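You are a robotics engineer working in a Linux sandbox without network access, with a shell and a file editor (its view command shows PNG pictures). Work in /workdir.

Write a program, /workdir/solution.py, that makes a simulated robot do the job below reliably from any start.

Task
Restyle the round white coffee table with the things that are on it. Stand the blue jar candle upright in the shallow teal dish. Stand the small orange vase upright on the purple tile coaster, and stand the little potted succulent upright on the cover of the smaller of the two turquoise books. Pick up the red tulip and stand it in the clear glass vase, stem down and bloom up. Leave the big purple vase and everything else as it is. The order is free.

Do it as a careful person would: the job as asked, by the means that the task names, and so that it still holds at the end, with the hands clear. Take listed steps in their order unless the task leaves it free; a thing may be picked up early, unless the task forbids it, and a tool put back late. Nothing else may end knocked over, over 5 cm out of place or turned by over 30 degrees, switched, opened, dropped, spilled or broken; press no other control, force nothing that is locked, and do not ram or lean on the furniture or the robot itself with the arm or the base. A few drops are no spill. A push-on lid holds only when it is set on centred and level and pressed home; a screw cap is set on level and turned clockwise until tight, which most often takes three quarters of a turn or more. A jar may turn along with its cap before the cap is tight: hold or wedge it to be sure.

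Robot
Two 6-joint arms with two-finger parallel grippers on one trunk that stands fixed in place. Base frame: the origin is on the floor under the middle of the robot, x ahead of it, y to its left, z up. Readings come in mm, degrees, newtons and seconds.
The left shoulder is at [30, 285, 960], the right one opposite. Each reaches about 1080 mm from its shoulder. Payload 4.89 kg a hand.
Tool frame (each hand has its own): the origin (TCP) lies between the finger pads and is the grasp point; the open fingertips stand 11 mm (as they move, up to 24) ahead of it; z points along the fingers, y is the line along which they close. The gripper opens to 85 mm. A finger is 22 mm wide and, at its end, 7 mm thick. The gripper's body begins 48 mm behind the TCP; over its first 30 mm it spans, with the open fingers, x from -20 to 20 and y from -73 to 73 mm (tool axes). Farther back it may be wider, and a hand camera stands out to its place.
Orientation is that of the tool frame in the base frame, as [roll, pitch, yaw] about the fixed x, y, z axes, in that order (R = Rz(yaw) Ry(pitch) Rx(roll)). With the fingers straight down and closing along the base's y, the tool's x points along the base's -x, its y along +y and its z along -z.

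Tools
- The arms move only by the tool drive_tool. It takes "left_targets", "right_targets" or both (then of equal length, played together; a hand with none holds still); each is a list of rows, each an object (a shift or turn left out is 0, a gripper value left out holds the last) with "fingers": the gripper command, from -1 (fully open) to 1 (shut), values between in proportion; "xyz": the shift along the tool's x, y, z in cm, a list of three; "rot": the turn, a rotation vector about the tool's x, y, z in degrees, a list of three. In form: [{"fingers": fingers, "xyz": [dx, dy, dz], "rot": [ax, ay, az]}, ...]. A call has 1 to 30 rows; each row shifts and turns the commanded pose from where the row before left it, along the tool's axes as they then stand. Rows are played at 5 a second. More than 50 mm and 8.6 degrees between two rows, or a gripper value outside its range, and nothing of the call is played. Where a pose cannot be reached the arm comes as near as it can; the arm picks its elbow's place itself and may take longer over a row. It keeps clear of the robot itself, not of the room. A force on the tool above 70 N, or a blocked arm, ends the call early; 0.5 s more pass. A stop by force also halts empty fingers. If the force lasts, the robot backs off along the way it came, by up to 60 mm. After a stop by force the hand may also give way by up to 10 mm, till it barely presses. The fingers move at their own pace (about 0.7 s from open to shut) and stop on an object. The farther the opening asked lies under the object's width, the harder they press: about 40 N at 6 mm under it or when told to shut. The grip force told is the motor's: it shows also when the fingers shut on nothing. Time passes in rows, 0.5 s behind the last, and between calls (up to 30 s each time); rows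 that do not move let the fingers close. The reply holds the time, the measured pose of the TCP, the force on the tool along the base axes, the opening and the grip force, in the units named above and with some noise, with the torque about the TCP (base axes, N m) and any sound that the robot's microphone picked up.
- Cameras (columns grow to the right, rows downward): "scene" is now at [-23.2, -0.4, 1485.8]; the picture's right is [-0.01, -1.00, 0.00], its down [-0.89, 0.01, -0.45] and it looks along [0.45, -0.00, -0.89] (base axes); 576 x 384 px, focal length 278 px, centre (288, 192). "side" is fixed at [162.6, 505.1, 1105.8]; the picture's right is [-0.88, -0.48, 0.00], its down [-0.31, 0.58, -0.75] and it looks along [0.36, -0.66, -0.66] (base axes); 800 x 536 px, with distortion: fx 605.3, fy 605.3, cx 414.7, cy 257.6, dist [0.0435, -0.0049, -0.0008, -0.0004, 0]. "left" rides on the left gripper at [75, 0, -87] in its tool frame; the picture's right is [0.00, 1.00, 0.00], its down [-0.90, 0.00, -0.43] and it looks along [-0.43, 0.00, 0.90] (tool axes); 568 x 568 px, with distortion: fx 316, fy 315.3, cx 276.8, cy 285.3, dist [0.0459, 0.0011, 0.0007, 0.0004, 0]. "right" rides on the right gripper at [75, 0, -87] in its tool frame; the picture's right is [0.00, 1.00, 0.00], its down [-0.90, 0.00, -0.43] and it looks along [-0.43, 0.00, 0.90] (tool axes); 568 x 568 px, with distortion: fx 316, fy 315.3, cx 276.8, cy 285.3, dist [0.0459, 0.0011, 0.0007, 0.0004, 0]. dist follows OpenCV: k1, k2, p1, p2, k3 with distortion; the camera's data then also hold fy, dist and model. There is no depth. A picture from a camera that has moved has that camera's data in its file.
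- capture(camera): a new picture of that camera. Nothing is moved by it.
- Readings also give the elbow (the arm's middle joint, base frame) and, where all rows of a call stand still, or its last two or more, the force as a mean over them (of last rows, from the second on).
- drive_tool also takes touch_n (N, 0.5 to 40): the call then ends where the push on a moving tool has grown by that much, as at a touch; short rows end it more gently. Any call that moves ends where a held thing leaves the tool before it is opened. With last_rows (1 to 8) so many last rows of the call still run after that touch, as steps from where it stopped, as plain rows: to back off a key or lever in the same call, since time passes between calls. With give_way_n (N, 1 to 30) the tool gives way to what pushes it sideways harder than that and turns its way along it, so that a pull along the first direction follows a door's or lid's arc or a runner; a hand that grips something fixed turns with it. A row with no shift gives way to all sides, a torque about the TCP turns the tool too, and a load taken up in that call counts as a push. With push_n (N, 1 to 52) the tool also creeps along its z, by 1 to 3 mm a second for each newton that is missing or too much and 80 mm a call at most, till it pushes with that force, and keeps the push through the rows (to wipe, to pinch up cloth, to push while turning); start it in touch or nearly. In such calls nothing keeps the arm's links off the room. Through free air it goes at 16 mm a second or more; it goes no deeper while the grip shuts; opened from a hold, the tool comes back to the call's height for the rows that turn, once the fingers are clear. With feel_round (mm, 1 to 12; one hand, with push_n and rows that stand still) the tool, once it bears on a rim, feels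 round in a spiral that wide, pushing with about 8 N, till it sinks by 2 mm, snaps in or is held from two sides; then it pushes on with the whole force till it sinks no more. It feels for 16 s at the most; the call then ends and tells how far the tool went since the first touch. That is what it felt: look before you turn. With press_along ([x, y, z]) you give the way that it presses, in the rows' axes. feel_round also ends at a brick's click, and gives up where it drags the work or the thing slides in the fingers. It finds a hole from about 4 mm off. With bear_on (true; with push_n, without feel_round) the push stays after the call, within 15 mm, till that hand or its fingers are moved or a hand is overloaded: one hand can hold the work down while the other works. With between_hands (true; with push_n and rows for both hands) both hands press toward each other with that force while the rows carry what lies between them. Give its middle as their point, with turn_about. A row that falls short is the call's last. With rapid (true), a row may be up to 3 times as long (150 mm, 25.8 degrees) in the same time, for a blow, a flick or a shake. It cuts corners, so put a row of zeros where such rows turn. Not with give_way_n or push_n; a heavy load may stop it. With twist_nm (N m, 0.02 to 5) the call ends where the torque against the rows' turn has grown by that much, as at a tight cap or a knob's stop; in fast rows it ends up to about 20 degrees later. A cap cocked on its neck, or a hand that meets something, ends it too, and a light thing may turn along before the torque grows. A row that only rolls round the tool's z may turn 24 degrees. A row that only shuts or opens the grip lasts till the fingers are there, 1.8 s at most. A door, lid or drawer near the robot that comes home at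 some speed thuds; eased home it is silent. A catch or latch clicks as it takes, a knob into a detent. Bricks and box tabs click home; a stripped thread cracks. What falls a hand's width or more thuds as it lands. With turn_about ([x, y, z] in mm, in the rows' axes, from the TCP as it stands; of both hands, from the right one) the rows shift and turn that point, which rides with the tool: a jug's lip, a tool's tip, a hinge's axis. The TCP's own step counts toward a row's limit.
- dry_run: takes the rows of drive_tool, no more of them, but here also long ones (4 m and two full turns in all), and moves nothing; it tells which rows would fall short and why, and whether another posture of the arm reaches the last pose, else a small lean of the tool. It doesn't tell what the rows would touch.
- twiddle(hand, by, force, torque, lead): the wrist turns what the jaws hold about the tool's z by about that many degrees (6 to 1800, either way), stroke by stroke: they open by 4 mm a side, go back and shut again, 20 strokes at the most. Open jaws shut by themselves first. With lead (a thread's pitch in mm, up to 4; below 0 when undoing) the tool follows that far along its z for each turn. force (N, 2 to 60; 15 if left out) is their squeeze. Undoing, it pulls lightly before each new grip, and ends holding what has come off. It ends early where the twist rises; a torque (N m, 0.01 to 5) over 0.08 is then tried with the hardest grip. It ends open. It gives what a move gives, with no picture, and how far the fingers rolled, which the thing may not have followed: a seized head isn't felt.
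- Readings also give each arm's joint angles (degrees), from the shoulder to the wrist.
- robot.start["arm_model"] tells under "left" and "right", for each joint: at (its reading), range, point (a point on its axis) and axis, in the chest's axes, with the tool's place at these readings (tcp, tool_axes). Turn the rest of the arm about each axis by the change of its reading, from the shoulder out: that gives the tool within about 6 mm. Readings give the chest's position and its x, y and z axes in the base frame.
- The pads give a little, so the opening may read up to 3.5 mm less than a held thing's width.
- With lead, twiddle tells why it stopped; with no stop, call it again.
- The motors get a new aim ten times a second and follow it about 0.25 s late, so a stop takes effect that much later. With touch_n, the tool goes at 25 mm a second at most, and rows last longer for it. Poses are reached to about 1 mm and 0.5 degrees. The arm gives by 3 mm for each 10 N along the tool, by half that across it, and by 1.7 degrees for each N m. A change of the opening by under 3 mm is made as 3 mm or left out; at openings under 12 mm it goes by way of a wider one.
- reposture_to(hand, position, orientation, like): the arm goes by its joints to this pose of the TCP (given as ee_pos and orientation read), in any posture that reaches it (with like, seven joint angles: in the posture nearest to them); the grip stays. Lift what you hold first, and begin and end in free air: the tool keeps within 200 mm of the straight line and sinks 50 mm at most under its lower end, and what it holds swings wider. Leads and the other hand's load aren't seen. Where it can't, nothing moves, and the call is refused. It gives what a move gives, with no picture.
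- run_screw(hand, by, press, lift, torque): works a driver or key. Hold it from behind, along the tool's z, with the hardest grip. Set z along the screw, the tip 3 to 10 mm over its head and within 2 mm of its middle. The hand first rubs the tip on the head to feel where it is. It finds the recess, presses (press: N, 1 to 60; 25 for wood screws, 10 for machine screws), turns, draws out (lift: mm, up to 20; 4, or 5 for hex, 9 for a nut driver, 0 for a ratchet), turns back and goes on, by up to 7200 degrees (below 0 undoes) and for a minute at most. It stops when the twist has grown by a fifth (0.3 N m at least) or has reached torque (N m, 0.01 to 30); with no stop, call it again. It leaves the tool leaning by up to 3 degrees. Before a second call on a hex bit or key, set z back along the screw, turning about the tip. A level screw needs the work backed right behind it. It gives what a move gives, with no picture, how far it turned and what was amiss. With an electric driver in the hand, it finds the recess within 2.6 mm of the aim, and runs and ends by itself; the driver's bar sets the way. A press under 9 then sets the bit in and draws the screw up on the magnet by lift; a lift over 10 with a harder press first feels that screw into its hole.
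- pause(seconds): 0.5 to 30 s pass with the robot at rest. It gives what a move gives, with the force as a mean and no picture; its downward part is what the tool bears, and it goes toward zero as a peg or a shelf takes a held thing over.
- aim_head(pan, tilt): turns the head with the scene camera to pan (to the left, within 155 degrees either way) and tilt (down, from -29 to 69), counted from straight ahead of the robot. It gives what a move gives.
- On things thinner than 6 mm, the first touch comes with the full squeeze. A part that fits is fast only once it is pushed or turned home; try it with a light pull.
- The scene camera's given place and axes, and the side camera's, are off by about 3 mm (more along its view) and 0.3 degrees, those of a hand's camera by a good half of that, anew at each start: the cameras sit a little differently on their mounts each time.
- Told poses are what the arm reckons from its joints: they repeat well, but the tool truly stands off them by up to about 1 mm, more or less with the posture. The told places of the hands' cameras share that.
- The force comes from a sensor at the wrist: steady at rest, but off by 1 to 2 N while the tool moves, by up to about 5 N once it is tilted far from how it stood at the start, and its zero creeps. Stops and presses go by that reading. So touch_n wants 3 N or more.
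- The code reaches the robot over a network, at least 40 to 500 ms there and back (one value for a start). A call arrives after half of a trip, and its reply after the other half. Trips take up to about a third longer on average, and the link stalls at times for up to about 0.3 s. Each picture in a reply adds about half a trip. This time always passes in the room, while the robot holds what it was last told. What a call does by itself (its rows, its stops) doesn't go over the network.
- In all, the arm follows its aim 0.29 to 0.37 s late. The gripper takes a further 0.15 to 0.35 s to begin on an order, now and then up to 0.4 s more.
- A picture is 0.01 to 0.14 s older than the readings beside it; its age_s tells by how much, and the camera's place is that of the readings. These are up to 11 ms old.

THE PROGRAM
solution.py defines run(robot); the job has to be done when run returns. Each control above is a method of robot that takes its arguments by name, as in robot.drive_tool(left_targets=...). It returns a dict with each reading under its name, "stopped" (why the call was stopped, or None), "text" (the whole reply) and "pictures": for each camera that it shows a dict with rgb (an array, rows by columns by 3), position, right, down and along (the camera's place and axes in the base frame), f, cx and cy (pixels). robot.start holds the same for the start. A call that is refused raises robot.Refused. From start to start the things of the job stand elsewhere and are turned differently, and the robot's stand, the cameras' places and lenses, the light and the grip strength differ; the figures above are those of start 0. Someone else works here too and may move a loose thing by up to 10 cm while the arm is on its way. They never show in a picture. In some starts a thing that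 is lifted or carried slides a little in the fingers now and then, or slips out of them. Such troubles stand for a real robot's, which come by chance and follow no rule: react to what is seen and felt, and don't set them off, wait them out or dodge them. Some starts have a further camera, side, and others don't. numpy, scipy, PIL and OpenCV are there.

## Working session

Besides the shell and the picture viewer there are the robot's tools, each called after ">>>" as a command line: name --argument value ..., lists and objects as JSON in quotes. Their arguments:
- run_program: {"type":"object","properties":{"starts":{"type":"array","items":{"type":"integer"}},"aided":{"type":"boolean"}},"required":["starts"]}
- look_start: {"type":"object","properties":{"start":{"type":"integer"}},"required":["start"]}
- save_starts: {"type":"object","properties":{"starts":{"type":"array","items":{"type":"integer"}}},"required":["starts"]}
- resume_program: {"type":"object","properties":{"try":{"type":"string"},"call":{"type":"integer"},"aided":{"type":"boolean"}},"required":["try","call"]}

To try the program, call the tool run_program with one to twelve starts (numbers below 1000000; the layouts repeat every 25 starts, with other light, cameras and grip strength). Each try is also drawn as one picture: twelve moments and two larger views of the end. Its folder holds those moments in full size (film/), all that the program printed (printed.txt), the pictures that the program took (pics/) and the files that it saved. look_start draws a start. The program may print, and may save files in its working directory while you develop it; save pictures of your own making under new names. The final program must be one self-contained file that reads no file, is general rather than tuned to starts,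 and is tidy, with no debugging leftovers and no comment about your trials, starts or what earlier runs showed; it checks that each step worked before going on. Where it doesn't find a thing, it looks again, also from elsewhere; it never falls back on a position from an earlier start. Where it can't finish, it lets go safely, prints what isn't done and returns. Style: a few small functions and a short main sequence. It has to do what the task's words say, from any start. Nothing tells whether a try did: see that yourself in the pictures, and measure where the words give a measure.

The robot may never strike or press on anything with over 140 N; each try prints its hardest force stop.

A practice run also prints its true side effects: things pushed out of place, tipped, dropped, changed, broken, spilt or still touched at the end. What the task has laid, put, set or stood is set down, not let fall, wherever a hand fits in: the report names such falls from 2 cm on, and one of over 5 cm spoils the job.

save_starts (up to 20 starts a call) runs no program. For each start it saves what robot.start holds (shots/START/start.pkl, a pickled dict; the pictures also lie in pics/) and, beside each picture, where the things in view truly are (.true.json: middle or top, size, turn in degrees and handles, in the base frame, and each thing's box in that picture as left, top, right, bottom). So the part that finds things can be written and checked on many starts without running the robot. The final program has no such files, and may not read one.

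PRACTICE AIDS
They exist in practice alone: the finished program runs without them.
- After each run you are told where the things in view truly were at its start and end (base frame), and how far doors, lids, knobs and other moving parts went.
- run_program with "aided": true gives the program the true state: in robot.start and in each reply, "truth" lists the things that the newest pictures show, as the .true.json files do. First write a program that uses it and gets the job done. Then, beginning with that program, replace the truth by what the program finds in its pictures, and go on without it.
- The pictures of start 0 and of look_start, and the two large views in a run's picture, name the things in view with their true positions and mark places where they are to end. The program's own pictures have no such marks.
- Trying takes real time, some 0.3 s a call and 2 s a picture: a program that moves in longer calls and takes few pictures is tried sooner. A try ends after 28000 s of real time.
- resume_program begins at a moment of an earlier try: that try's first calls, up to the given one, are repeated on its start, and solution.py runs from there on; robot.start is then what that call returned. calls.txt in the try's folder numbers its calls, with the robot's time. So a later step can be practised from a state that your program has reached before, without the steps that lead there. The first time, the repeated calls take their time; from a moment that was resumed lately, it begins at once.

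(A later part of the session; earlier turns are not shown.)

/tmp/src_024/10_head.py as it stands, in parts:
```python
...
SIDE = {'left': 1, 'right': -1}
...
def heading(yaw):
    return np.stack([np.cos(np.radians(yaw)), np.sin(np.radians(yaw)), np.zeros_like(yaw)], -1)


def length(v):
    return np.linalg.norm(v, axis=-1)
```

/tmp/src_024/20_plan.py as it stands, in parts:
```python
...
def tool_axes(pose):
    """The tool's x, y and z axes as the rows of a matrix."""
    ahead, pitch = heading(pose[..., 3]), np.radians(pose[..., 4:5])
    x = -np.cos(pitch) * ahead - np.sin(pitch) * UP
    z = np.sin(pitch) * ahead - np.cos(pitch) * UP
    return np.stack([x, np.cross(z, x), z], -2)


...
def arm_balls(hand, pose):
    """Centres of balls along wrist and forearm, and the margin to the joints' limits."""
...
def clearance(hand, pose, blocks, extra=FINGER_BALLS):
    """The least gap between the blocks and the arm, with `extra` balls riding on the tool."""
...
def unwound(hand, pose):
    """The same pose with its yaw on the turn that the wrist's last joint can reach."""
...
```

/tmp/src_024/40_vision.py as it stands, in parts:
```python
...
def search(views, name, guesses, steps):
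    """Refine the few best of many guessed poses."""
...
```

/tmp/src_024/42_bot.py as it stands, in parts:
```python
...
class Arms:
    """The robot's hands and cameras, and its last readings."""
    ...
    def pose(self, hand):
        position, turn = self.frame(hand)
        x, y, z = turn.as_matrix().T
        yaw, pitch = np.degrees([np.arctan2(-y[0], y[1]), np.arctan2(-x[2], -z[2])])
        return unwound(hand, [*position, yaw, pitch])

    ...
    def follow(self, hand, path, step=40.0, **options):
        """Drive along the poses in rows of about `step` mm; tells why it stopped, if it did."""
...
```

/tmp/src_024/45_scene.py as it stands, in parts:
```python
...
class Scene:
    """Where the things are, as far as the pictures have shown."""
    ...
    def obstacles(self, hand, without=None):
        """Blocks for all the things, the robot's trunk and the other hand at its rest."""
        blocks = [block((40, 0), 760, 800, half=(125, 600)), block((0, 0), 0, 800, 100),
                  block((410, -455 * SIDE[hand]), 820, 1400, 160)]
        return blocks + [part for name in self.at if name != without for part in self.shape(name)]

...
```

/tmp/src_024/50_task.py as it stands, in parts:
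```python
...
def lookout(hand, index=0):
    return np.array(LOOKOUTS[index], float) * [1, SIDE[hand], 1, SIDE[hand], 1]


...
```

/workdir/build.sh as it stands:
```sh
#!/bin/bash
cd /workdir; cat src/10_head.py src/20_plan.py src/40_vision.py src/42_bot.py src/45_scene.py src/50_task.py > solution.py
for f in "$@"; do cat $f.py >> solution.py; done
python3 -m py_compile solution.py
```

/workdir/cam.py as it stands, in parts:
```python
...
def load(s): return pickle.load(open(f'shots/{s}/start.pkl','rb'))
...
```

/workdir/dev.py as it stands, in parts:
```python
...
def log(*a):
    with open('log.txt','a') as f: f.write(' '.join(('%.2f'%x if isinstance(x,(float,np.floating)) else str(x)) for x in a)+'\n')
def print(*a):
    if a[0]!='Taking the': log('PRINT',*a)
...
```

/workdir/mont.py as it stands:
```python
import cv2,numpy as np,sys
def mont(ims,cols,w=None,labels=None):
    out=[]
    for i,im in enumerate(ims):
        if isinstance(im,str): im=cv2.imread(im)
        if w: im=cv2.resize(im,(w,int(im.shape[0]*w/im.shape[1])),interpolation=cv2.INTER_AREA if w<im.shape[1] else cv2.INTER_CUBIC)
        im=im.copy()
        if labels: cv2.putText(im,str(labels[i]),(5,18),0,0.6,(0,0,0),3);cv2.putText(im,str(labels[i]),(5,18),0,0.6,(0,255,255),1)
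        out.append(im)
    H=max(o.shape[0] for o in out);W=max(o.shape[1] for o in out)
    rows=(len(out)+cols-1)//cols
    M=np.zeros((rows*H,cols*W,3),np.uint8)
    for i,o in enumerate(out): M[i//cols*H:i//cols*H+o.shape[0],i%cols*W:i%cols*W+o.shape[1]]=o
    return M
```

View /workdir/runs/024_start83/film.png

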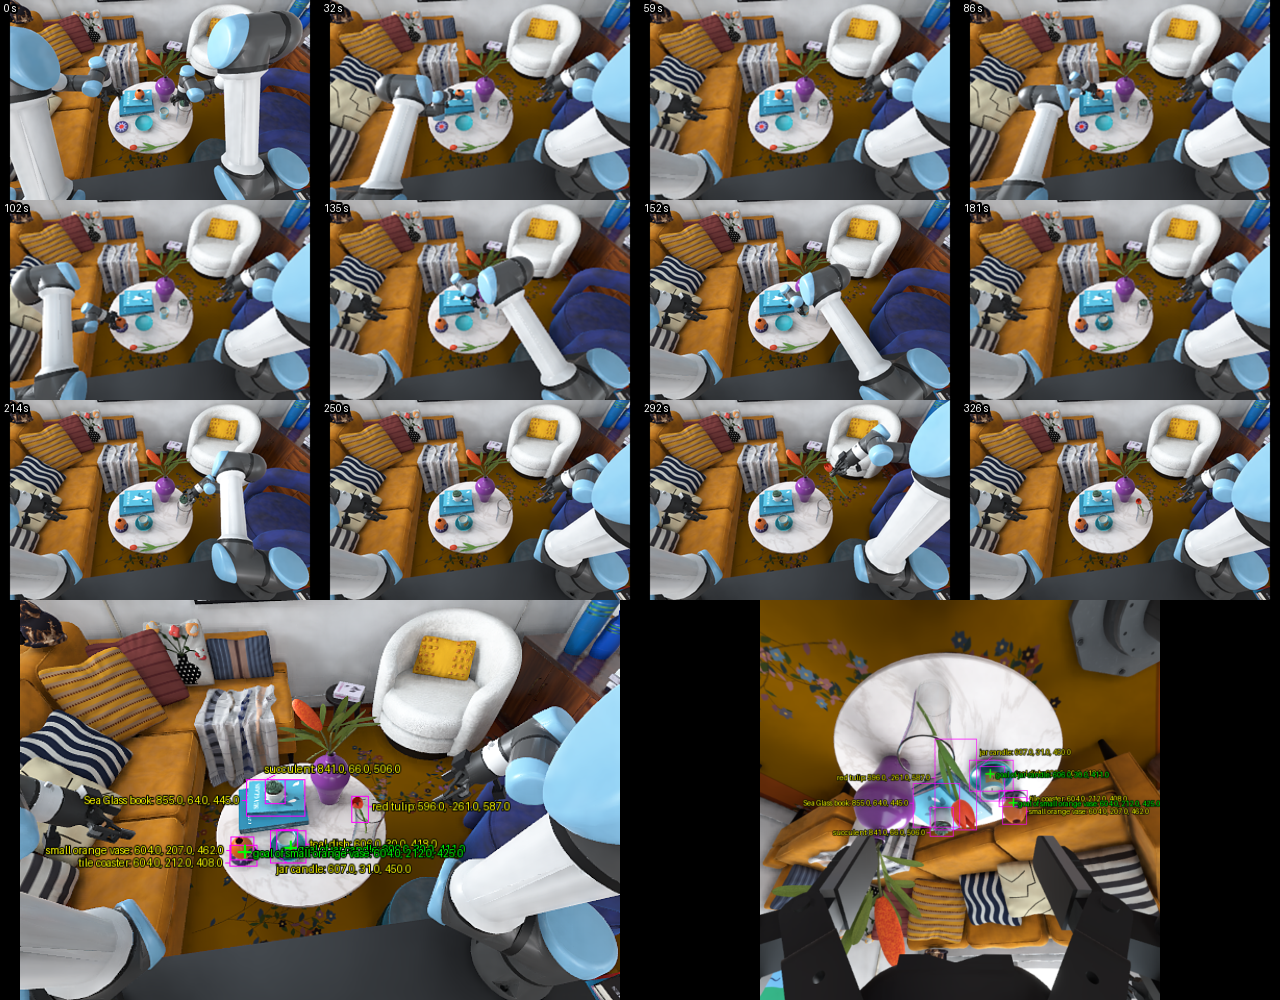

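```bash
cd /workdir && sed -n 1,30p runs/024_start75/log.txt | cut -c1-200; echo ...; tail -32 runs/024_start75/log.txt | cut -c1-220; echo; sed -n 3,30p runs/024_start83/log.txt | cut -c1-200
```

```text
  #1 2.90 l [449.5 399.7 900.1 -54.9  27. ] F [0.2, 2.0, 0.1] w 85.10 
  #2 5.50 r [ 449.7 -399.2  899.9   55.1   27.3] F [0.4, 0.2, -0.8] w 85.10 
SURVEY t 5.50 pic 3 cpu 16 missing [] done [] 
CHOOSE orange vase coaster left (8, 45, 2, 46) [0. 0. 0.] [748.9   8.9 500.  -30.   45. ] [498.9 161.3 460.  -60.   45. ]
  #6 25.00 l [692.6  39.5 624.4 -30.2  45. ] F [-0.8, 2.9, -0.1] w 85.10 
  #7 jaws 85 -> 85.10 0.10 [-0.8, 3.0, -0.2]
    fit orange vase [4] [751.2   6.5 502.    0.    0.    0. ] 0.52 err [1.2 0.5 0. ] tilt 0  
  #9 29.70 l [694.7  39.5 563.4 -30.2  44.9] F [-1.4, 2.3, 0.6] w 85.10 
    fit orange vase [5] [750.4   6.6 502.    0.    0.    0. ] 0.53 err [0.4 0.6 0. ] tilt 0  
  #11 32.80 l [720.8  23.4 531.9 -29.6  45.1] F [-1.6, 3.7, 0.1] w 85.10 
    fit orange vase [6] [749.6   7.2 502.    0.    0.    0. ] 0.45 err [-0.4  1.2  0. ] tilt 0  
  #13 36.60 l [748.5   8.  499.8 -30.2  44.9] F [-1.1, 2.1, 0.0] w 85.10 
  #15 jaws 0 -> 84.70 33.40 [-1.3, 2.2, -0.3]
  #16 41.10 l [747.8   8.1 540.6 -30.2  45.1] F [-1.3, 3.0, -0.1] w 70.90 STOP stopped in row 5 (left hand): the held thing left the tool; the commanded p
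PRINT Trouble: stopped in row 5 (left hand): the held thing left the tool; the commanded pose is now the measured one
  #18 44.00 l [747.8   8.1 540.6 -30.2  45.2] F [-1.3, 3.2, 0.6] w 70.90 STOP stopped in row 3 (left hand): the force on the tool changed by as much as w
  #20 jaws 85 -> 84.70 0.00 [-1.3, 3.1, -0.2]
  #21 49.10 l [719.9  24.4 571.9 -30.1  45. ] F [-0.5, 3.0, -0.1] w 84.70 
  #22 50.40 l [692.3  39.8 604.3 -30.1  45.2] F [-0.8, 3.0, -0.5] w 84.70 
  #23 51.70 l [692.9  40.8 663.8 -30.1  45.2] F [-1.0, 3.1, -0.3] w 84.70 
  #24 55.30 l [450.1 399.7 900.2 -55.3  27.1] F [0.3, 1.6, -0.3] w 84.70 
SURVEY t 55.30 pic 10 cpu 9 missing [] done [] 
CHOOSE orange vase coaster left (6, 35, 3, 47) [0. 0. 0.] [ 753.6   11.7  501.  -130.    35. ] [ 503.9  161.9  461.  -130.    35. ]
  #28 68.40 l [ 786.1   51.7  633.7 -130.1   35.1] F [1.7, 0.5, -1.7] w 84.70 
  #29 jaws 85 -> 84.70 0.10 [1.1, 1.6, -1.5]
    fit orange vase [11] [750.2   7.5 502.    0.    0.    0. ] 0.54 err [0.2 0.5 0. ] tilt 0  
  #31 72.90 l [ 784.9   48.9  575.1 -129.9   35.1] F [1.3, 1.3, -2.0] w 84.70 
    fit orange vase [12] [749.5   6.2 502.    0.    0.    0. ] 0.60 err [-0.5 -0.8  0. ] tilt 0  
  #33 76.00 l [ 767.9   29.   537.6 -130.4   35.1] F [2.0, 1.6, -1.7] w 84.70 
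    fit orange vase [13] [750.8   8.  502.    0.    0.    0. ] 0.52 err [0.8 1.  0. ] tilt 0  
...
SURVEY t 229.90 pic 58 cpu 10 missing [] done ['orange vase', 'candle', 'succulent'] 
CHOOSE tulip glass right (-8, 75, 6, 276) [0. 0. 0.] [ 357.3 -196.   432.1  -97.9  -12. ] [ 501.5 -309.8  690.   -90.    75. ]
  #128 235.30 r [ 356.5 -213.4  579.6  -98.   -12. ] F [0.3, -1.0, -0.4] w 85.10 
  #129 jaws 24 -> 23.90 0.00 [0.1, -1.0, -0.5]
    fit tulip [59] [ 370.5 -101.2  421.   -87.     0.   172.1] 0.57 err [ 3.6 -0.7  0. ] tilt 7  
  #131 240.90 r [ 354.7 -216.1  520.2  -97.9  -12.1] F [0.5, -0.3, 0.2] w 23.90 
    fit tulip [60] [ 370.8 -100.3  421.   -87.     0.   171.8] 0.56 err [3.9 0.2 0. ] tilt 7  
  #133 244.10 r [ 355.9 -206.7  476.   -98.4  -12.1] F [0.8, 0.3, -0.2] w 23.90 
    fit tulip [61] [ 371.5 -100.9  421.   -87.     0.   171.6] 0.57 err [ 4.6 -0.3  0. ] tilt 7  
  #135 247.90 r [ 357.4 -197.5  431.9  -98.4  -12.1] F [1.3, 0.2, -0.5] w 23.90 
  #137 jaws 0 -> 6.80 32.90 [1.2, 0.1, -0.5]
  #138 251.40 r [ 357.2 -197.3  472.   -98.4  -12.1] F [0.9, -1.0, -0.8] w 6.80 
    hold tulip [63, 64, 65] slid 0.00 [ 371.5 -100.8  461.2  -87.     0.   171.6] 0.39 err [ 3.6 -0.2 -0.8] tilt 8
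  #142 258.10 r [ 521.9 -307.7  946.   -89.8   45.1] F [-0.7, 0.3, 1.1] w 6.80 
    hold tulip [66, 67, 68] slid 0.00 [ 522.1 -263.9  858.1  -29.8    0.2 -179.8] 0.50 err [ 4.1 -7.  -2.9] tilt 57
    fit glass [66, 67, 68] [ 497.9 -314.1  512.     0.     0.     0. ] 0.22 err [-2.1  4.9  0. ] tilt 0  
  #146 261.80 r [ 519.6 -307.6  945.5  -90.1   74.8] F [-1.2, 0.8, 3.4] w 6.80 
  #148 273.10 r [ 519.1 -308.1  702.1  -90.2   74.9] F [-1.8, 0.2, 2.3] w 6.80 
  #149 275.60 r [ 519.6 -308.1  691.3  -90.2   74.9] F [-1.5, 0.9, 4.2] w 6.80 STOP stopped in row 10 (right hand): the force on the tool changed by as much as
    hold tulip [69, 70, 71] slid 0.00 [ 519.1 -313.8  593.3    0.    -0.2  179.8] 0.31 err [ 4.1 -7.7  0.3] tilt 87
    fit glass [69, 70, 71] [ 501.1 -326.9  512.     0.     0.     0. ] 0.18 err [ 1.1 -7.9  0. ] tilt 0  
  #154 jaws 85 -> 85.10 0.00 [-1.3, 0.9, 3.1]
  #155 282.60 r [ 519.3 -265.3  703.   -90.2   74.8] F [-1.1, 0.5, 2.9] w 85.10 
  #156 283.90 r [ 519.6 -221.9  714.5  -90.2   74.8] F [-0.7, 0.1, 3.4] w 85.10 
  #157 285.50 r [ 519.3 -221.5  774.3  -90.1   74.7] F [-0.9, 0.1, 3.0] w 85.10 
  #158 290.30 r [ 474.3 -342.6  862.1    6.9   40.7] F [1.1, 1.4, 0.3] w 85.10 STOP the right arm fell short
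PRINT Trouble: the right arm fell short
  #162 299.70 r [ 474.  -342.8  862.     7.4   40.8] F [0.8, 1.1, -0.2] w 85.10 STOP the right arm fell short
PRINT Trouble: the right arm fell short
SURVEY t 299.70 pic 74 cpu 8 missing [] done ['orange vase', 'candle', 'succulent', 'tulip'] [ 524.2 -392.8  732.5   23.9   14.6    0. ]
PRINT All four things stand in their places.
END real 590 cpu 83

SURVEY t 5.40 pic 3 cpu 16 missing [] done [] 
CHOOSE orange vase coaster left (8, 45, 2, 46) [0. 0. 0.] [848.8  47.5 500.  -30.   45. ] [602.4 216.9 460.  -60.   45. ]
  #6 26.50 l [793.3  79.5 621.8 -30.1  44.8] F [-2.5, -1.5, 1.1] w 85.20 
  #7 jaws 85 -> 85.20 0.00 [-2.3, -1.6, 1.3]
    fit orange vase [4] [848.8  44.6 502.    0.    0.    0. ] 0.53 err [-1.2  0.6  0. ] tilt 0  
  #9 31.70 l [792.1  77.6 564.1 -30.   44.8] F [-2.2, -1.6, 1.5] w 85.20 
    fit orange vase [5] [849.1  45.3 502.    0.    0.    0. ] 0.57 err [-0.9  1.3  0. ] tilt 0  
  #11 35.20 l [820.3  61.5 531.4 -30.1  45. ] F [-2.3, -1.1, 1.4] w 85.20 
    fit orange vase [6] [847.5  45.7 502.    0.    0.    0. ] 0.50 err [-2.5  1.7  0. ] tilt 0  
  #13 39.30 l [845.7  46.7 499.6 -30.   45.3] F [-2.2, -1.1, 0.8] w 85.20 
  #15 jaws 0 -> 84.80 21.30 [-2.5, -1.7, 1.7]
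  #16 43.50 l [846.4  47.1 540.4 -29.9  45.5] F [-2.3, -1.7, 2.2] w 70.40 STOP stopped in row 5 (left hand): the held thing left the tool; the commanded p
PRINT Trouble: stopped in row 5 (left hand): the held thing left the tool; the commanded pose is now the measured one
  #18 46.60 l [846.4  47.1 540.5 -29.8  45.5] F [-1.7, -1.1, 1.9] w 70.00 STOP stopped in row 3 (left hand): the force on the tool changed by as much as w
  #20 jaws 85 -> 85.20 0.00 [-2.1, -1.1, 0.7]
  #21 52.30 l [819.2  63.3 571.9 -29.8  45.5] F [-2.0, -1.4, 0.9] w 85.20 
  #22 53.80 l [789.9  78.5 604.1 -29.8  45.6] F [-1.7, -1.3, 1.0] w 85.20 
  #23 55.30 l [791.7  78.8 663.3 -29.9  44.9] F [-2.5, -1.5, 0.8] w 85.20 
  #24 58.90 l [450.7 401.3 899.8 -55.1  27.5] F [-1.1, -0.5, 1.2] w 85.20 
SURVEY t 58.90 pic 10 cpu 9 missing [] done [] 
CHOOSE orange vase coaster left (6, 35, 3, 47) [0. 0. 0.] [853.3  49.8 501.  -90.   35. ] [606.9 214.6 461.  -90.   35. ]
  #28 73.20 l [850.5 102.1 630.4 -90.3  34.7] F [-0.9, -0.4, 1.7] w 85.20 
  #29 jaws 85 -> 85.20 0.00 [-0.5, 0.0, 1.8]
    fit orange vase [11] [851.4  46.8 502.    0.    0.    0. ] 0.57 err [-0.6  2.8  0. ] tilt 0  
  #31 78.30 l [851.9 101.4 574.7 -90.1  34.9] F [-1.0, -0.2, 1.8] w 85.20 
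    fit orange vase [12] [851.3  46.5 502.    0.    0.    0. ] 0.65 err [-0.7  2.5  0. ] tilt 0  
  #33 81.70 l [851.4  74.9 537.7 -89.7  34.9] F [-0.8, 0.4, 2.0] w 85.20 
    fit orange vase [13] [851.3  47.1 502.    0.    0.    0. ] 0.56 err [-0.7  3.1  0. ] tilt 0  
```

```bash
cd /workdir && ls runs/024_start75 | tail -12; tail -12 runs/024_start75/calls.txt | cut -c1-400; python3 - <<'EOF'
import pickle,glob
d=pickle.load(open('runs/024_start75/074_right.pkl','rb')); print(d['reply']['text'][:1500])
d=pickle.load(open('runs/024_start75/071_right.pkl','rb')); print(d['reply']['right_joint angles'])
EOF
python3 - <<'EOF'
import glob,re
rows=[]
for f in sorted(glob.glob('/workdir/runs/0[12]*/log.txt')):
    L=open(f).read().split('\n'); ch=None
    for i,l in enumerate(L):
        if l.startswith('CHOOSE'): ch=l
        m=re.search(r'jaws 0 -> (\S+) (\S+)',l)
        if m and ch and 'orange' in ch:
            g=re.search(r'\((.*?)\)',ch)[1]; p=re.search(r'\[(.*?)\]',L[i-1])[1].split()
            if len(p)<5: continue
            nxt=L[i+1]; rows.append((g,float(p[3]),float(p[2]),float(m[1]),float(m[2]),'SLIP' if 'left the tool' in nxt else '',f[14:25]))
rows=[r for r in rows if r[0] in('8, 45, 2, 46','6, 35, 3, 47')]
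import collections
D=collections.defaultdict(list)
for r in rows: D[(r[0],round(r[1]/10)*10)].append(r)
for k in sorted(D): print(k,' '.join('%.1f/%.0f%s'%(r[3],r[4],r[5]) for r in D[k]))
EOF
```

```text
071_right.pkl
072_scene.pkl
073_left.pkl
074_right.pkl
074_scene_at.pk
calls.txt
film
film.png
log.txt
pics
printed.txt
solution.py
151 277.3 s capture
152 277.5 s capture
153 277.7 s capture
154 280.3 s drive_tool
155 282.6 s drive_tool
156 283.9 s drive_tool
157 285.5 s drive_tool
158 290.3 s drive_tool
159 290.4 s capture
160 290.6 s capture
161 290.7 s capture
162 299.7 s drive_tool
time: 290.3
left_ee_pos: [450.4, 400.3, 899.7]
left_orientation: [-179.6, 27.1, 125.0]
left_wrist_force: [0.3, 2.3, -0.5]
left_wrist_torque: [-0.29, 0.02, -0.09]
left_gripper_width: 85.1
left_grasp_force: 0.1
left_joint angles: [-35.8, -11.6, 0.0, 143.1, 130.7, 62.9, -91.0]
left_elbow: [-5.0, 364.0, 1376.1]
right_ee_pos: [474.3, -342.6, 862.1]
right_orientation: [180.0, 40.7, -173.1]
right_wrist_force: [1.1, 1.4, 0.3]
right_wrist_torque: [-0.17, 0.17, -0.11]
right_gripper_width: 85.1
right_grasp_force: 0.1
right_joint angles: [-17.7, 13.7, 0.0, 159.2, 211.0, 74.3, -19.1]
right_elbow: [158.1, -444.0, 1373.1]
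right hand out of reach, approached as far as the arm can: row 16 (row 16: the arm would meet the robot's body; short by 10.0 mm and 7.0 degrees)
right joints allow a turn about the tool's z of: [190.0, -150.0]
chest position: [-0.0, 0.0, 960.0]
chest axes: [[1.0, -0.0001, 0.0], [0.0001, 1.0, 0.0], [0.0, 0.0, 1.0]]
head pan, tilt: [-4.7, 68.8]
[23.4, 55.9, 0.0, 101.3, 101.1, 152.2, 149.0]
('6, 35, 3, 47', -170) 83.7/35 82.0/20 84.8/23
('6, 35, 3, 47', -160) 82.5/30
('6, 35, 3, 47', -130) 82.5/34
('6, 35, 3, 47', -120) 84.8/42 84.8/42 84.8/39
('6, 35, 3, 47', -110) 82.0/30 81.9/30
('6, 35, 3, 47', -100) 83.2/37SLIP 81.9/37 83.2/24 83.2/36 83.2/36 83.2/36 83.2/37 82.3/38 83.2/24
('6, 35, 3, 47', -90) 82.0/24 84.0/21
('6, 35, 3, 47', -70) 83.2/25
('6, 35, 3, 47', -60) 82.4/27
('6, 35, 3, 47', -50) 84.8/23
('6, 35, 3, 47', -20) 82.5/31
('6, 35, 3, 47', -10) 82.1/37 84.8/24
('6, 35, 3, 47', 0) 84.5/42 84.7/28
('6, 35, 3, 47', 10) 82.5/28 83.6/36 84.8/42
('6, 35, 3, 47', 20) 82.4/25
('8, 45, 2, 46', -120) 84.8/32
('8, 45, 2, 46', -110) 83.5/30 83.6/30 82.8/32
('8, 45, 2, 46', -100) 84.5/20 83.1/30
('8, 45, 2, 46', -80) 82.4/27 83.2/27
('8, 45, 2, 46', -60) 84.5/25 84.9/32
('8, 45, 2, 46', -40) 82.9/31
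('8, 45, 2, 46', -30) 83.6/40 84.8/23 84.4/37 84.0/40 84.8/41 84.8/45 84.4/35 84.8/36 84.8/20 84.9/32 84.7/28 84.8/39 84.8/42 84.8/42 84.8/23 84.8/25 84.8/39 84.8/42 84.8/36 84.7/29 84.8/39 84.7/36 84.8/23 84.7/33SLIP 84.8/21SLIP
('8, 45, 2, 46', -20) 84.0/27 84.0/26 82.1/37
('8, 45, 2, 46', -10) 83.1/26 83.2/40 83.2/25 83.2/30 82.7/24 83.2/22 83.2/23 83.2/38 82.8/41 83.2/28 83.2/30 83.6/30 83.2/21 83.2/30 83.2/37 83.2/28 83.6/30 83.2/21 82.9/38 83.2/30 83.2/31 83.2/24 82.7/35 83.2/24 83.2/25 83.2/34 83.2/26 83.2/37 83.2/29 83.2/35 83.2/24 83.2/19 83.2/30 83.2/24 83.2/23 83.2/23 83.2/22 83.2/29 83.2/41
('8, 45, 2, 46', 10) 84.4/23 84.2/27 83.2/29SLIP 82.0/30 84.4/38
('8, 45, 2, 46', 40) 81.8/28
```

```bash
cd /workdir && cat > probe.py <<'EOF'
import pickle
def run(robot):
    arms=Arms(robot); sc=Scene(); out=[]
    for hand in SIDE: arms.follow(hand,[lookout(hand)])
    rng=np.random.default_rng(int(abs(robot.start['left_ee_pos'][0]*10)))
    while len(out)<500:
        hand=['left','right'][len(out)%2]; s=SIDE[hand]
        p=unwound(hand,[rng.uniform(300,900),s*rng.uniform(-300,550),rng.uniform(440,1000),rng.uniform(-180,180),rng.uniform(-45,75)])
        line=arms.pose(hand)+(p-arms.pose(hand))*np.linspace(0,1,21)[1:,None]
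        c=clearance(hand,line,sc.obstacles(hand))
        if c.min()<0 or (c.min()>45 and rng.random()<.7): continue
        try: r=robot.dry_run(**{hand+'_targets':list(arms.rows(hand,line))}); t=r['text']
        except robot.Refused as e: t='REF '+str(e)
        out.append((hand,line,t))
    pickle.dump(out,open('probe.pk','wb'))
EOF
./build.sh probe
```

```text
(no output)
```

>>> run_program --starts '[1,2]' --aided true

```text
start 1: the program ran to its end; ended at 71 s after 502 calls; force stops 0; side effects: none; picture: runs/025_start1/film.png
truly, at the start (base frame, mm): jar candle middle [672.0, -104.0, 444.0], turned -51.0 degrees; teal dish middle [627.0, 55.0, 418.0], turned -90.0 degrees; small orange vase middle [912.0, 45.0, 502.0], turned -90.0 degrees; tile coaster middle [662.0, 200.0, 408.0], turned -90.0 degrees; succulent middle [792.0, -320.0, 454.0], turned -90.0 degrees; Sea Glass book middle [917.0, 65.0, 445.0], turned -94.0 degrees; red tulip middle [518.0, -60.0, 421.0], turned -90.0 degrees; glass vase middle [662.0, -280.0, 512.0], turned -90.0 degrees; flowering branch middle [915.0, -154.0, 676.0], turned -90.0 degrees; purple vase middle [912.0, -176.0, 540.0], turned -90.0 degrees; Coastal Houses book middle [882.0, 85.0, 419.0], turned -88.0 degrees
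truly, at the end (base frame, mm): jar candle middle [672.0, -104.0, 444.0], turned -51.0 degrees; teal dish middle [627.0, 55.0, 418.0], turned -90.0 degrees; small orange vase middle [912.0, 45.0, 502.0], turned -90.0 degrees; tile coaster middle [662.0, 200.0, 408.0], turned -90.0 degrees; succulent middle [792.0, -320.0, 454.0], turned -90.0 degrees; Sea Glass book middle [917.0, 65.0, 445.0], turned -94.0 degrees; red tulip middle [518.0, -60.0, 421.0], turned -90.0 degrees

start 2: the program ran to its end; ended at 82 s after 502 calls; force stops 0; side effects: none; picture: runs/025_start2/film.png
truly, at the start (base frame, mm): jar candle middle [571.0, 4.0, 444.0], turned 56.0 degrees; teal dish middle [565.0, 141.0, 418.0], turned -90.0 degrees; small orange vase middle [850.0, 131.0, 502.0], turned -90.0 degrees; tile coaster middle [616.0, 315.0, 408.0], turned -106.0 degrees; succulent middle [730.0, -234.0, 454.0], turned -90.0 degrees; Sea Glass book middle [855.0, 151.0, 445.0], turned -94.0 degrees; red tulip middle [456.0, 26.0, 421.0], turned -90.0 degrees; glass vase middle [612.0, -204.0, 512.0], turned -2.0 degrees; purple vase middle [850.0, -90.0, 540.0], turned -90.0 degrees; flowering branch middle [853.0, -68.0, 676.0], turned -90.0 degrees; Coastal Houses book middle [820.0, 171.0, 419.0], turned -88.0 degrees
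truly, at the end (base frame, mm): jar candle middle [571.0, 4.0, 444.0], turned 56.0 degrees; teal dish middle [565.0, 141.0, 418.0], turned -90.0 degrees; small orange vase middle [850.0, 131.0, 502.0], turned -90.0 degrees; tile coaster middle [616.0, 315.0, 408.0], turned -106.0 degrees; succulent middle [730.0, -234.0, 454.0], turned -90.0 degrees; Sea Glass book middle [855.0, 151.0, 445.0], turned -94.0 degrees; red tulip middle [456.0, 26.0, 421.0], turned -90.0 degrees
```

```bash
cd /workdir && ./build.sh dev && cat > pr.py <<'EOF'
from rv import *
import collections
O=sum([pickle.load(open(f,'rb')) for f in glob.glob('runs/025_*/probe.pk')],[])
print(O[0][2][:600])
C=collections.Counter(re.sub(r'[-\d.]+','N',t)[:150] for h,l,t in O)
for k,v in C.most_common(12): print(v,k)
EOF
python3 pr.py
```

```text
every row is in reach
928 every row is in reach
10 right hand would fall short: row N, N, N, N, N, N, N, N, N, N, N, N, N, N, N, N (row N: the arm would meet the robot's body; short by N mm and N degre
7 left hand would fall short: row N, N, N, N, N, N, N, N, N, N, N, N, N, N, N (row N: the arm would meet the robot's body; short by N mm and N degrees; 
5 left hand would fall short: row N (row N: the arm would meet the robot's body; short by N mm and N degrees; no clear posture reaches the last pose fro
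5 left hand would fall short: row N, N, N, N, N, N, N, N, N, N, N, N, N, N, N, N, N (row N: the arm would meet the robot's body; short by N mm and N deg
5 left hand would fall short: row N, N, N, N, N, N, N, N, N, N, N, N, N, N, N, N (row N: the arm would meet the robot's body; short by N mm and N degree
3 right hand would fall short: row N, N, N, N, N, N, N, N, N, N, N, N, N, N, N, N, N (row N: the arm would meet the robot's body; short by N mm and N de
3 right hand would fall short: row N, N, N, N, N, N, N, N, N, N, N, N (row N: the arm would meet the robot's body; short by N mm and N degrees; another 
3 right hand would fall short: row N, N, N (row N: the arm would meet the robot's body; short by N mm and N degrees; no clear posture reaches the last p
3 right hand would fall short: row N, N, N, N (row N: the arm would meet the robot's body; short by N mm and N degrees; another posture of the arm reach
2 left hand would fall short: row N, N, N, N, N, N, N, N, N, N, N, N, N, N (row N: the arm would meet the robot's body; short by N mm and N degrees; ano
2 right hand would fall short: row N, N, N, N, N, N (row N: the arm would meet the robot's body; short by N mm and N degrees; another posture of the arm
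```

```bash
cd /workdir && cat > pr.py <<'EOF'
from rv import *
import collections
O=sum([pickle.load(open(f,'rb')) for f in glob.glob('runs/025_*/probe.pk')],[])
def feats(hand,pose):
    x, y, z = np.moveaxis(tool_axes(pose), -2, 0)
    base, offset = np.array([60.0, 420.0 * SIDE[hand], 960.0]), -134.0 * SIDE[hand]
    wrist = pose[..., :3] - 242 * z - base
    radius = np.maximum(length(wrist[..., :2]), 140)
    pan = np.degrees(np.arctan2(wrist[..., 1], wrist[..., 0]) - np.arcsin(offset / radius))
    out, across = heading(pan), heading(pan + 90)
    link = np.cross(z, across); bend = length(link); link /= bend[..., None] + 1e-9
    knuckle = wrist - 100 * link; cuff = knuckle - offset * across
    return np.stack([length(cuff),(cuff*out).sum(-1),cuff[...,2],radius,bend*100,pan*SIDE[hand]],-1)
good=[];bad=[]
sc=Scene()
for h,l,t in O:
    m=re.search(r'short: row (\d+).*?\(row \d+: (.*?);',t); k=int(m[1])-1 if m else len(l)
    good+=[(h,p) for p in l[:k]]
    if m: bad.append((h,l[k],m[2],clearance(h,l[k],sc.obstacles(h))))
G=np.array([feats(h,p) for h,p in good]); print('good min',G.min(0),np.percentile(G,.2,0),np.percentile(G,2,0))
bad.sort(key=lambda b:feats(b[0],b[1])[0])
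for h,p,w,c in bad: print(h[0],p.round(),feats(h,p).round(),w[-14:],'%.0f'%c)
EOF
python3 pr.py
```

```text
good min [ 141.7   68.6 -504.5  209.4   30.1  -64.2] [ 155.1  103.7 -385.4  237.9   43.8  -54.1] [ 178.8  155.2 -247.2  283.3   61.2  -42.4]
r [ 430. -423.  867.   13.   36.] [119. 100.  66. 235.  87.  43.] e robot's body 45
r [ 341. -289.  814.  162.  -23.] [123. 116.  41. 249.  99.  -7.] e robot's body 46
l [426. 398. 832. -11.  29.] [128. 119.  46. 251.  94.  32.] e robot's body 61
r [ 423. -420.  830.   14.   29.] [128. 118.  50. 251.  92.  39.] e robot's body 61
l [446. 349. 857. -18.  37.] [128. 121.  42. 248.  91.  27.] e robot's body 58
l [433. 413. 874. -18.  36.] [130. 105.  76. 240.  86.  43.] e robot's body 50
l [416. 357. 838. -27.  29.] [132. 117.  61. 251.  91.  30.] e robot's body 61
l [404. 428. 819. 139. -37.] [132. 117.  60. 255.  80.  55.] e robot's body 65
l [428. 317. 836. -26.  32.] [134. 128.  41. 257.  92.  21.] e robot's body 67
l [436. 358. 871. -21.  35.] [134. 115.  69. 246.  89.  30.] e robot's body 56
r [ 454. -328.  913.   29.   46.] [135. 111.  76. 241.  77.  32.] e robot's body 51
l [434. 362. 854. -11.  32.] [135. 123.  55. 251.  95.  25.] e robot's body 61
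r [ 473. -331.  900.   25.   48.] [136. 127.  49. 250.  79.  30.] e robot's body 60
l [469. 453. 867. -15.  43.] [136. 129.  43. 259.  79.  48.] e robot's body 69
l [414. 290. 879. -27.  34.] [137. 114.  76. 244.  92.  17.] e robot's body 54
l [421. 411. 874. -18.  32.] [137. 105.  89. 241.  89.  41.] e robot's body 51
l [448. 389. 858. -26.  38.] [138. 125.  58. 257.  83.  39.] e robot's body 67
r [ 459. -408.  876.   15.   39.] [138. 124.  60. 253.  86.  38.] e robot's body 63
l [453. 367. 869. -12.  37.] [138. 128.  53. 253.  93.  27.] e robot's body 63
r [ 424. -302.  876.   18.   34.] [139. 121.  68. 248.  95.  15.] e robot's body 58
l [466. 427. 851. -18.  40.] [139. 134.  37. 263.  83.  43.] e robot's body 73
l [432. 423. 890.  -6.  34.] [140. 109.  88. 240.  92.  38.] e robot's body 50
l [436. 360. 852.  -8.  31.] [140. 130.  53. 256.  97.  22.] e robot's body 66
l [435. 439. 896.   3.  34.] [140. 111.  86. 239.  95.  37.] e robot's body 49
r [ 431. -396.  834.   19.   29.] [141. 129.  55. 261.  92.  34.] e robot's body 71
r [ 423. -421.  888.   -1.   31.] [141. 109.  91. 239.  96.  34.] e robot's body 49
r [ 407. -377.  879.   14.   28.] [142. 103.  97. 238.  95.  30.] e robot's body 48
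r [ 439. -298.  882.   13.   38.] [142. 131.  56. 251.  97.  12.] e robot's body 61
l [414. 436. 904.   0.  32.] [142.  94. 107. 228.  94.  40.] e robot's body 38
r [ 427. -352.  855.   20.   30.] [142. 125.  67. 256.  94.  25.] e robot's body 66
l [410. 444. 904.  10.  31.] [143.  96. 105. 228.  97.  37.] e robot's body 38
r [ 437. -414.  847.    7.   29.] [143. 130.  58. 259.  95.  33.] e robot's body 69
r [ 425. -385.  825.   16.   25.] [143. 134.  52. 265.  95.  29.] e robot's body 75
r [ 432. -319.  928.   24.   41.] [144. 101. 103. 231.  87.  26.] e robot's body 41
l [448. 358. 868. -18.  35.] [144. 130.  62. 257.  91.  27.] e robot's body 67
r [ 430. -436.  897.   -9.   33.] [144. 114.  89. 240.  98.  33.] e robot's body 50
r [ 446. -340.  821.   19.   32.] [144. 142.  25. 269.  94.  21.] e robot's body 79
l [402. 344. 908. -21.  32.] [145.  87. 115. 224.  91.  29.] e robot's body 34
l [403. 407. 871.  -8.  25.] [145. 107.  97. 242.  96.  34.] e robot's body 52
r [ 392. -298.  865.   45.   30.] [145. 110.  94. 248.  88.  24.] e robot's body 58
l [457. 404. 835. -10.  33.] [146. 142.  35. 268.  93.  31.] e robot's body 78
r [ 496. -366.  887.   18.   49.] [148. 146.  25. 262.  82.  31.] e robot's body 72
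l [466. 405. 808. -14.  35.] [148. 148.   5. 274.  91.  33.] e robot's body 84
r [ 480. -460.  825.   15.   42.] [148. 148.   4. 275.  81.  46.] e robot's body 85
r [ 449. -341.  834.    9.   32.] [149. 146.  30. 269.  97.  17.] e robot's body 79
r [ 463. -313.  836.   19.   38.] [150. 149.  14. 270.  93.  17.] e robot's body 80
l [487. 436. 861.   1.  42.] [150. 149.  19. 265.  93.  33.] e robot's body 75
r [ 455. -419.  813.   -5.   30.] [151. 150.  14. 273.  98.  27.] e robot's body 83
l [341. 455. 616.   1.  -2.] [185. 157. -99. 289. 100.  35.] e robot's body 9
l [499. 297. 778. -35.  56.] [ 188.  158. -103.  275.   68.   27.] e robot's body 11
r [ 351. -466.  916.   47.   62.] [212. 150. 149. 250.  77.  87.] e robot's body 54
r [ 496. -323.  723.   12.   44.] [ 212.  168. -129.  278.   94.   16.] e robot's body 8
l [328. 480. 969. -54.  55.] [276. 165. 222. 268.  85.  85.] e robot's body 54
r [ 604. -321.  944.  -61.   61.] [418. 412.  67. 524.  51. -18.] e robot's body 43
r [ 609. -543.  786.  -91.   61.] [448. 442. -70. 558.  49.   5.] e robot's body 38
l [613. 371. 798.  61.  75.] [ 448.  416. -166.  509.   35.  -15.] e robot's body 11
r [ 565. -365.  621.  -77.   63.] [ 465.  409. -220.  526.   46.  -15.] e robot's body 32
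l [631. 524. 757.  82.  67.] [ 466.  443. -145.  552.   42.    2.] e robot's body 25
r [494.  31. 915. -21.  63.] [474. 473.  19. 577.  53. -53.] e robot's body 45
l [691. 462. 890.  72.  66.] [484. 483. -19. 586.  48.  -3.] e robot's body 36
r [ 717. -389.  980.  -62.   64.] [506. 500.  73. 599.  53.  -9.] e robot's body 46
r [ 665. -184.  978.  -48.   66.] [509. 504.  72. 608.  46. -28.] e robot's body 32
r [ 705. -499.  849.  -78.   66.] [510. 507. -54. 613.  46.  -0.] e robot's body 31
l [648. 422. 557.  78.  64.] [ 563.  469. -310.  584.   44.   -8.] e robot's body 28
l [830. 240. 812.  54.  65.] [646. 638. -98. 735.  50. -19.] e robot's body 40
r [780. -94. 849. -44.  68.] [648. 643. -77. 738.  45. -30.] e robot's body 29
r [522. 100. 534. -18.  64.] [ 658.  542. -374.  641.   51.  -55.] e robot's body 42
r [713.  56. 674. -30.  66.] [ 697.  652. -245.  746.   50.  -41.] e robot's body 40
r [ 777. -165.  565.  -46.   73.] [ 730.  613. -395.  696.   42.  -26.] e robot's body 24
l [ 789. -101.  761.   37.   60.] [ 762.  754. -113.  858.   54.  -40.] e robot's body 47
r [634. 119. 445.  85.  74.] [ 766.  557. -526.  633.   46.  -17.]  the shoulder) 31
l [812. -50. 744.  33.  74.] [ 774.  740. -228.  814.   43.  -38.] e robot's body 25
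```

```bash
cd /workdir && cat >> pr.py <<'EOF'
print()
def f2(h,p):
    B,m=arm_balls(h,p); ax=tool_axes(p); 
    return np.array([length(B-(p[:3]+np.array(b[:3])@ax)) for b in ((78,0,-95),(0,0,-115),(0,0,-50))])
gs=[(h,p) for (h,p),g in zip(good,G) if g[0]>160]
F=np.array([f2(h,p) for h,p in gs]); print(F.min(0)); print(np.percentile(F,.1,0))
for h,p,w,c in bad:
    if feats(h,p)[0]>160: print(h[0],p.round(),f2(h,p)[0].round(),f2(h,p)[1,3:].round())
EOF
python3 pr.py | tail -33
```

```text
r [634. 119. 445.  85.  74.] [ 766.  557. -526.  633.   46.  -17.]  the shoulder) 31
l [812. -50. 744.  33.  74.] [ 774.  740. -228.  814.   43.  -38.] e robot's body 25

[[166.4 148.6 152.9 120.4  97.9 151.  163.2 199.9]
 [127.  161.6 174.7 124.4 117.6 125.8 173.6 230.3]
 [192.  216.5 226.4 168.8 138.1 156.4 205.3 258.1]]
[[166.4 148.6 152.9 126.5 116.2 166.  219.5 281.1]
 [127.  161.6 174.7 126.7 122.4 155.1 195.7 245. ]
 [192.  216.5 226.4 171.3 144.2 189.7 238.3 287. ]]
l [341. 455. 616.   1.  -2.] [166. 157. 163. 152. 175. 233. 301. 372.] [174. 209. 245. 297. 360.]
l [499. 297. 778. -35.  56.] [166. 164. 171. 202. 252. 270. 307. 358.] [208. 263. 259. 278. 316.]
r [ 351. -466.  916.   47.   62.] [166. 227. 243. 255. 296. 339. 393. 454.] [204. 256. 289. 337. 395.]
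r [ 496. -323.  723.   12.   44.] [166. 152. 157. 175. 217. 237. 279. 334.] [190. 235. 228. 248. 288.]
l [328. 480. 969. -54.  55.] [166. 227. 243. 251. 288. 323. 372. 429.] [199. 249. 275. 319. 374.]
r [ 604. -321.  944.  -61.   61.] [166. 178. 187. 156. 161. 236. 313. 390.] [127. 122. 188. 261. 336.]
r [ 609. -543.  786.  -91.   61.] [166. 188. 198. 166. 170. 244. 320. 397.] [126. 120. 183. 255. 330.]
l [613. 371. 798.  61.  75.] [166. 164. 171. 125. 115. 170. 239. 312.] [121. 111. 124. 176. 242.]
r [ 565. -365.  621.  -77.   63.] [166. 197. 209. 175. 178. 247. 321. 396.] [125. 118. 176. 246. 320.]
l [631. 524. 757.  82.  67.] [166. 177. 186. 148. 147. 214. 287. 362.] [123. 115. 159. 223. 294.]
r [494.  31. 915. -21.  63.] [166. 171. 179. 147. 151. 225. 301. 378.] [127. 123. 182. 252. 326.]
l [691. 462. 890.  72.  66.] [166. 171. 179. 143. 145. 217. 293. 370.] [125. 119. 174. 242. 314.]
r [ 717. -389.  980.  -62.   64.] [166. 168. 175. 143. 147. 222. 299. 376.] [127. 123. 186. 257. 332.]
r [ 665. -184.  978.  -48.   66.] [166. 173. 181. 145. 146. 222. 300. 377.] [125. 118. 182. 255. 330.]
r [ 705. -499.  849.  -78.   66.] [166. 174. 183. 147. 148. 221. 297. 374.] [124. 117. 174. 243. 316.]
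l [648. 422. 557.  78.  64.] [166. 188. 199. 164. 165. 233. 307. 382.] [124. 116. 169. 236. 309.]
l [830. 240. 812.  54.  65.] [166. 169. 176. 142. 145. 220. 297. 374.] [126. 121. 182. 253. 328.]
r [780. -94. 849. -44.  68.] [166. 168. 176. 137. 136. 211. 289. 366.] [124. 117. 177. 247. 321.]
r [522. 100. 534. -18.  64.] [166. 169. 177. 143. 146. 212. 284. 359.] [126. 122. 164. 226. 296.]
r [713.  56. 674. -30.  66.] [166. 167. 174. 139. 141. 214. 290. 367.] [126. 121. 176. 245. 318.]
r [ 777. -165.  565.  -46.   73.] [166. 161. 167. 125. 118. 186. 260. 336.] [123. 115. 151. 212. 281.]
l [ 789. -101.  761.   37.   60.] [166. 177. 186. 156. 162. 237. 313. 391.] [127. 124. 199. 276. 354.]
r [634. 119. 445.  85.  74.] [166. 158. 164. 210. 269. 302. 349. 406.] [214. 273. 286. 318. 365.]
l [812. -50. 744.  33.  74.] [166. 159. 165. 120. 113. 189. 266. 344.] [123. 115. 169. 237. 310.]
```

```bash
cd /workdir && cat >> pr.py <<'EOF'
print('----')
def f3(h,p):
    B,m=arm_balls(h,p); ax=tool_axes(p); fore=B[4]+np.linspace(0,3,13)[:,None]*(B[5]-B[4])
    return np.array([length(fore-(p[:3]+np.array(b[:3])@ax)).min() for b in ((78,0,-95),(0,0,-160),(0,0,-115),(0,0,-50),(0,54,-52),(0,-54,-52))])
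F=np.array([f3(h,p) for h,p in gs]); print(F.min(0)); 
for i in np.argsort(F[:,2])[:25]: print('good',gs[i][0][0],gs[i][1].round(),F[i].round())
print('075',f3('right',np.array([519.6,-308.1,691.3,-90.2,74.9])))
for h,p,w,c in bad:
    if feats(h,p)[0]>300: print(h[0],p.round(),f3(h,p).round())
EOF
python3 pr.py | sed -n '/----/,$p'
```

```text
----
[ 97.9 115.9 114.8 138.1  99.1  99.9]
good l [605. 373. 803.  55.  72.] [119. 116. 115. 138.  99. 183.]
good r [ 755. -165.  779.  -42.   70.] [125. 124. 119. 140. 186. 100.]
good l [783. 128. 512.  41.  70.] [128. 125. 120. 141. 100. 187.]
good l [622. 518. 764.  75.  65.] [145. 125. 121. 143. 100. 190.]
good r [430. -59. 934. -47.  61.] [192. 125. 121. 143. 175. 124.]
good l [576. 269. 783.  75.  61.] [191. 125. 121. 143. 123. 176.]
good r [ 557. -367.  640.  -68.   60.] [168. 126. 122. 143. 188. 104.]
good l [636. 420. 578.  70.  62.] [158. 126. 122. 144. 102. 190.]
good r [ 598. -296.  477.  -76.   60.] [189. 126. 122. 144. 179. 120.]
good r [742. -71. 702. -67.  61.] [193. 126. 122. 144. 176. 125.]
good r [431. -77. 932. -42.  59.] [185. 126. 122. 144. 182. 115.]
good l [575. 218. 516.  69.  60.] [191. 126. 122. 144. 122. 178.]
good r [ 520. -127.  643.  -60.   61.] [193. 126. 122. 144. 176. 125.]
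good l [794. -27. 752.  28.  72.] [121. 126. 122. 144. 106. 188.]
good r [ 760. -177.  582.  -41.   71.] [125. 126. 122. 144. 189. 105.]
good l [847. 167. 759.  72.  59.] [188. 126. 122. 144. 118. 181.]
good l [868. 155. 752.  79.  61.] [195. 126. 122. 144. 128. 174.]
good r [584. 107. 573. -13.  72.] [121. 125. 122. 144. 188. 106.]
good l [634. 275. 576.  55.  62.] [155. 126. 122. 144. 102. 191.]
good r [802.  86. 885. -49.  59.] [178. 126. 122. 144. 186. 110.]
good r [726. -88. 712. -61.  59.] [185. 126. 122. 144. 183. 116.]
good r [ 516. -142.  657.  -54.   59.] [185. 126. 122. 144. 183. 116.]
good l [568. 277. 790.  67.  59.] [182. 126. 122. 144. 113. 185.]
good r [429. -41. 936. -53.  63.] [199. 126. 122. 144. 169. 136.]
good r [ 574. -425.  825.  -68.   62.] [156. 126. 123. 144. 191. 102.]
075 [198.  123.5 118.2 138.9 147.2 149. ]
r [ 604. -321.  944.  -61.   61.] [161. 126. 122. 144. 190. 102.]
r [ 609. -543.  786.  -91.   61.] [170. 125. 120. 141. 185. 104.]
l [613. 371. 798.  61.  75.] [115. 115. 109. 129.  90. 175.]
r [ 565. -365.  621.  -77.   63.] [178. 123. 118. 139. 179. 108.]
l [631. 524. 757.  82.  67.] [147. 122. 115. 135.  92. 182.]
r [494.  31. 915. -21.  63.] [151. 126. 123. 145. 192. 102.]
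l [691. 462. 890.  72.  66.] [145. 124. 119. 140.  97. 187.]
r [ 717. -389.  980.  -62.   64.] [147. 127. 123. 146. 192. 103.]
r [ 665. -184.  978.  -48.   66.] [146. 123. 118. 138. 186.  95.]
r [ 705. -499.  849.  -78.   66.] [148. 123. 117. 138. 185.  95.]
l [648. 422. 557.  78.  64.] [165. 122. 116. 137.  99. 181.]
l [830. 240. 812.  54.  65.] [145. 125. 121. 142. 100. 190.]
r [780. -94. 849. -44.  68.] [136. 123. 117. 137. 184.  94.]
r [522. 100. 534. -18.  64.] [146. 126. 122. 143. 190. 100.]
r [713.  56. 674. -30.  66.] [141. 125. 121. 143. 189. 100.]
r [ 777. -165.  565.  -46.   73.] [118. 121. 115. 135. 180.  95.]
l [ 789. -101.  761.   37.   60.] [162. 127. 124. 146. 105. 192.]
r [634. 119. 445.  85.  74.] [269. 233. 273. 333. 334. 336.]
l [812. -50. 744.  33.  74.] [113. 122. 115. 135.  97. 180.]
```

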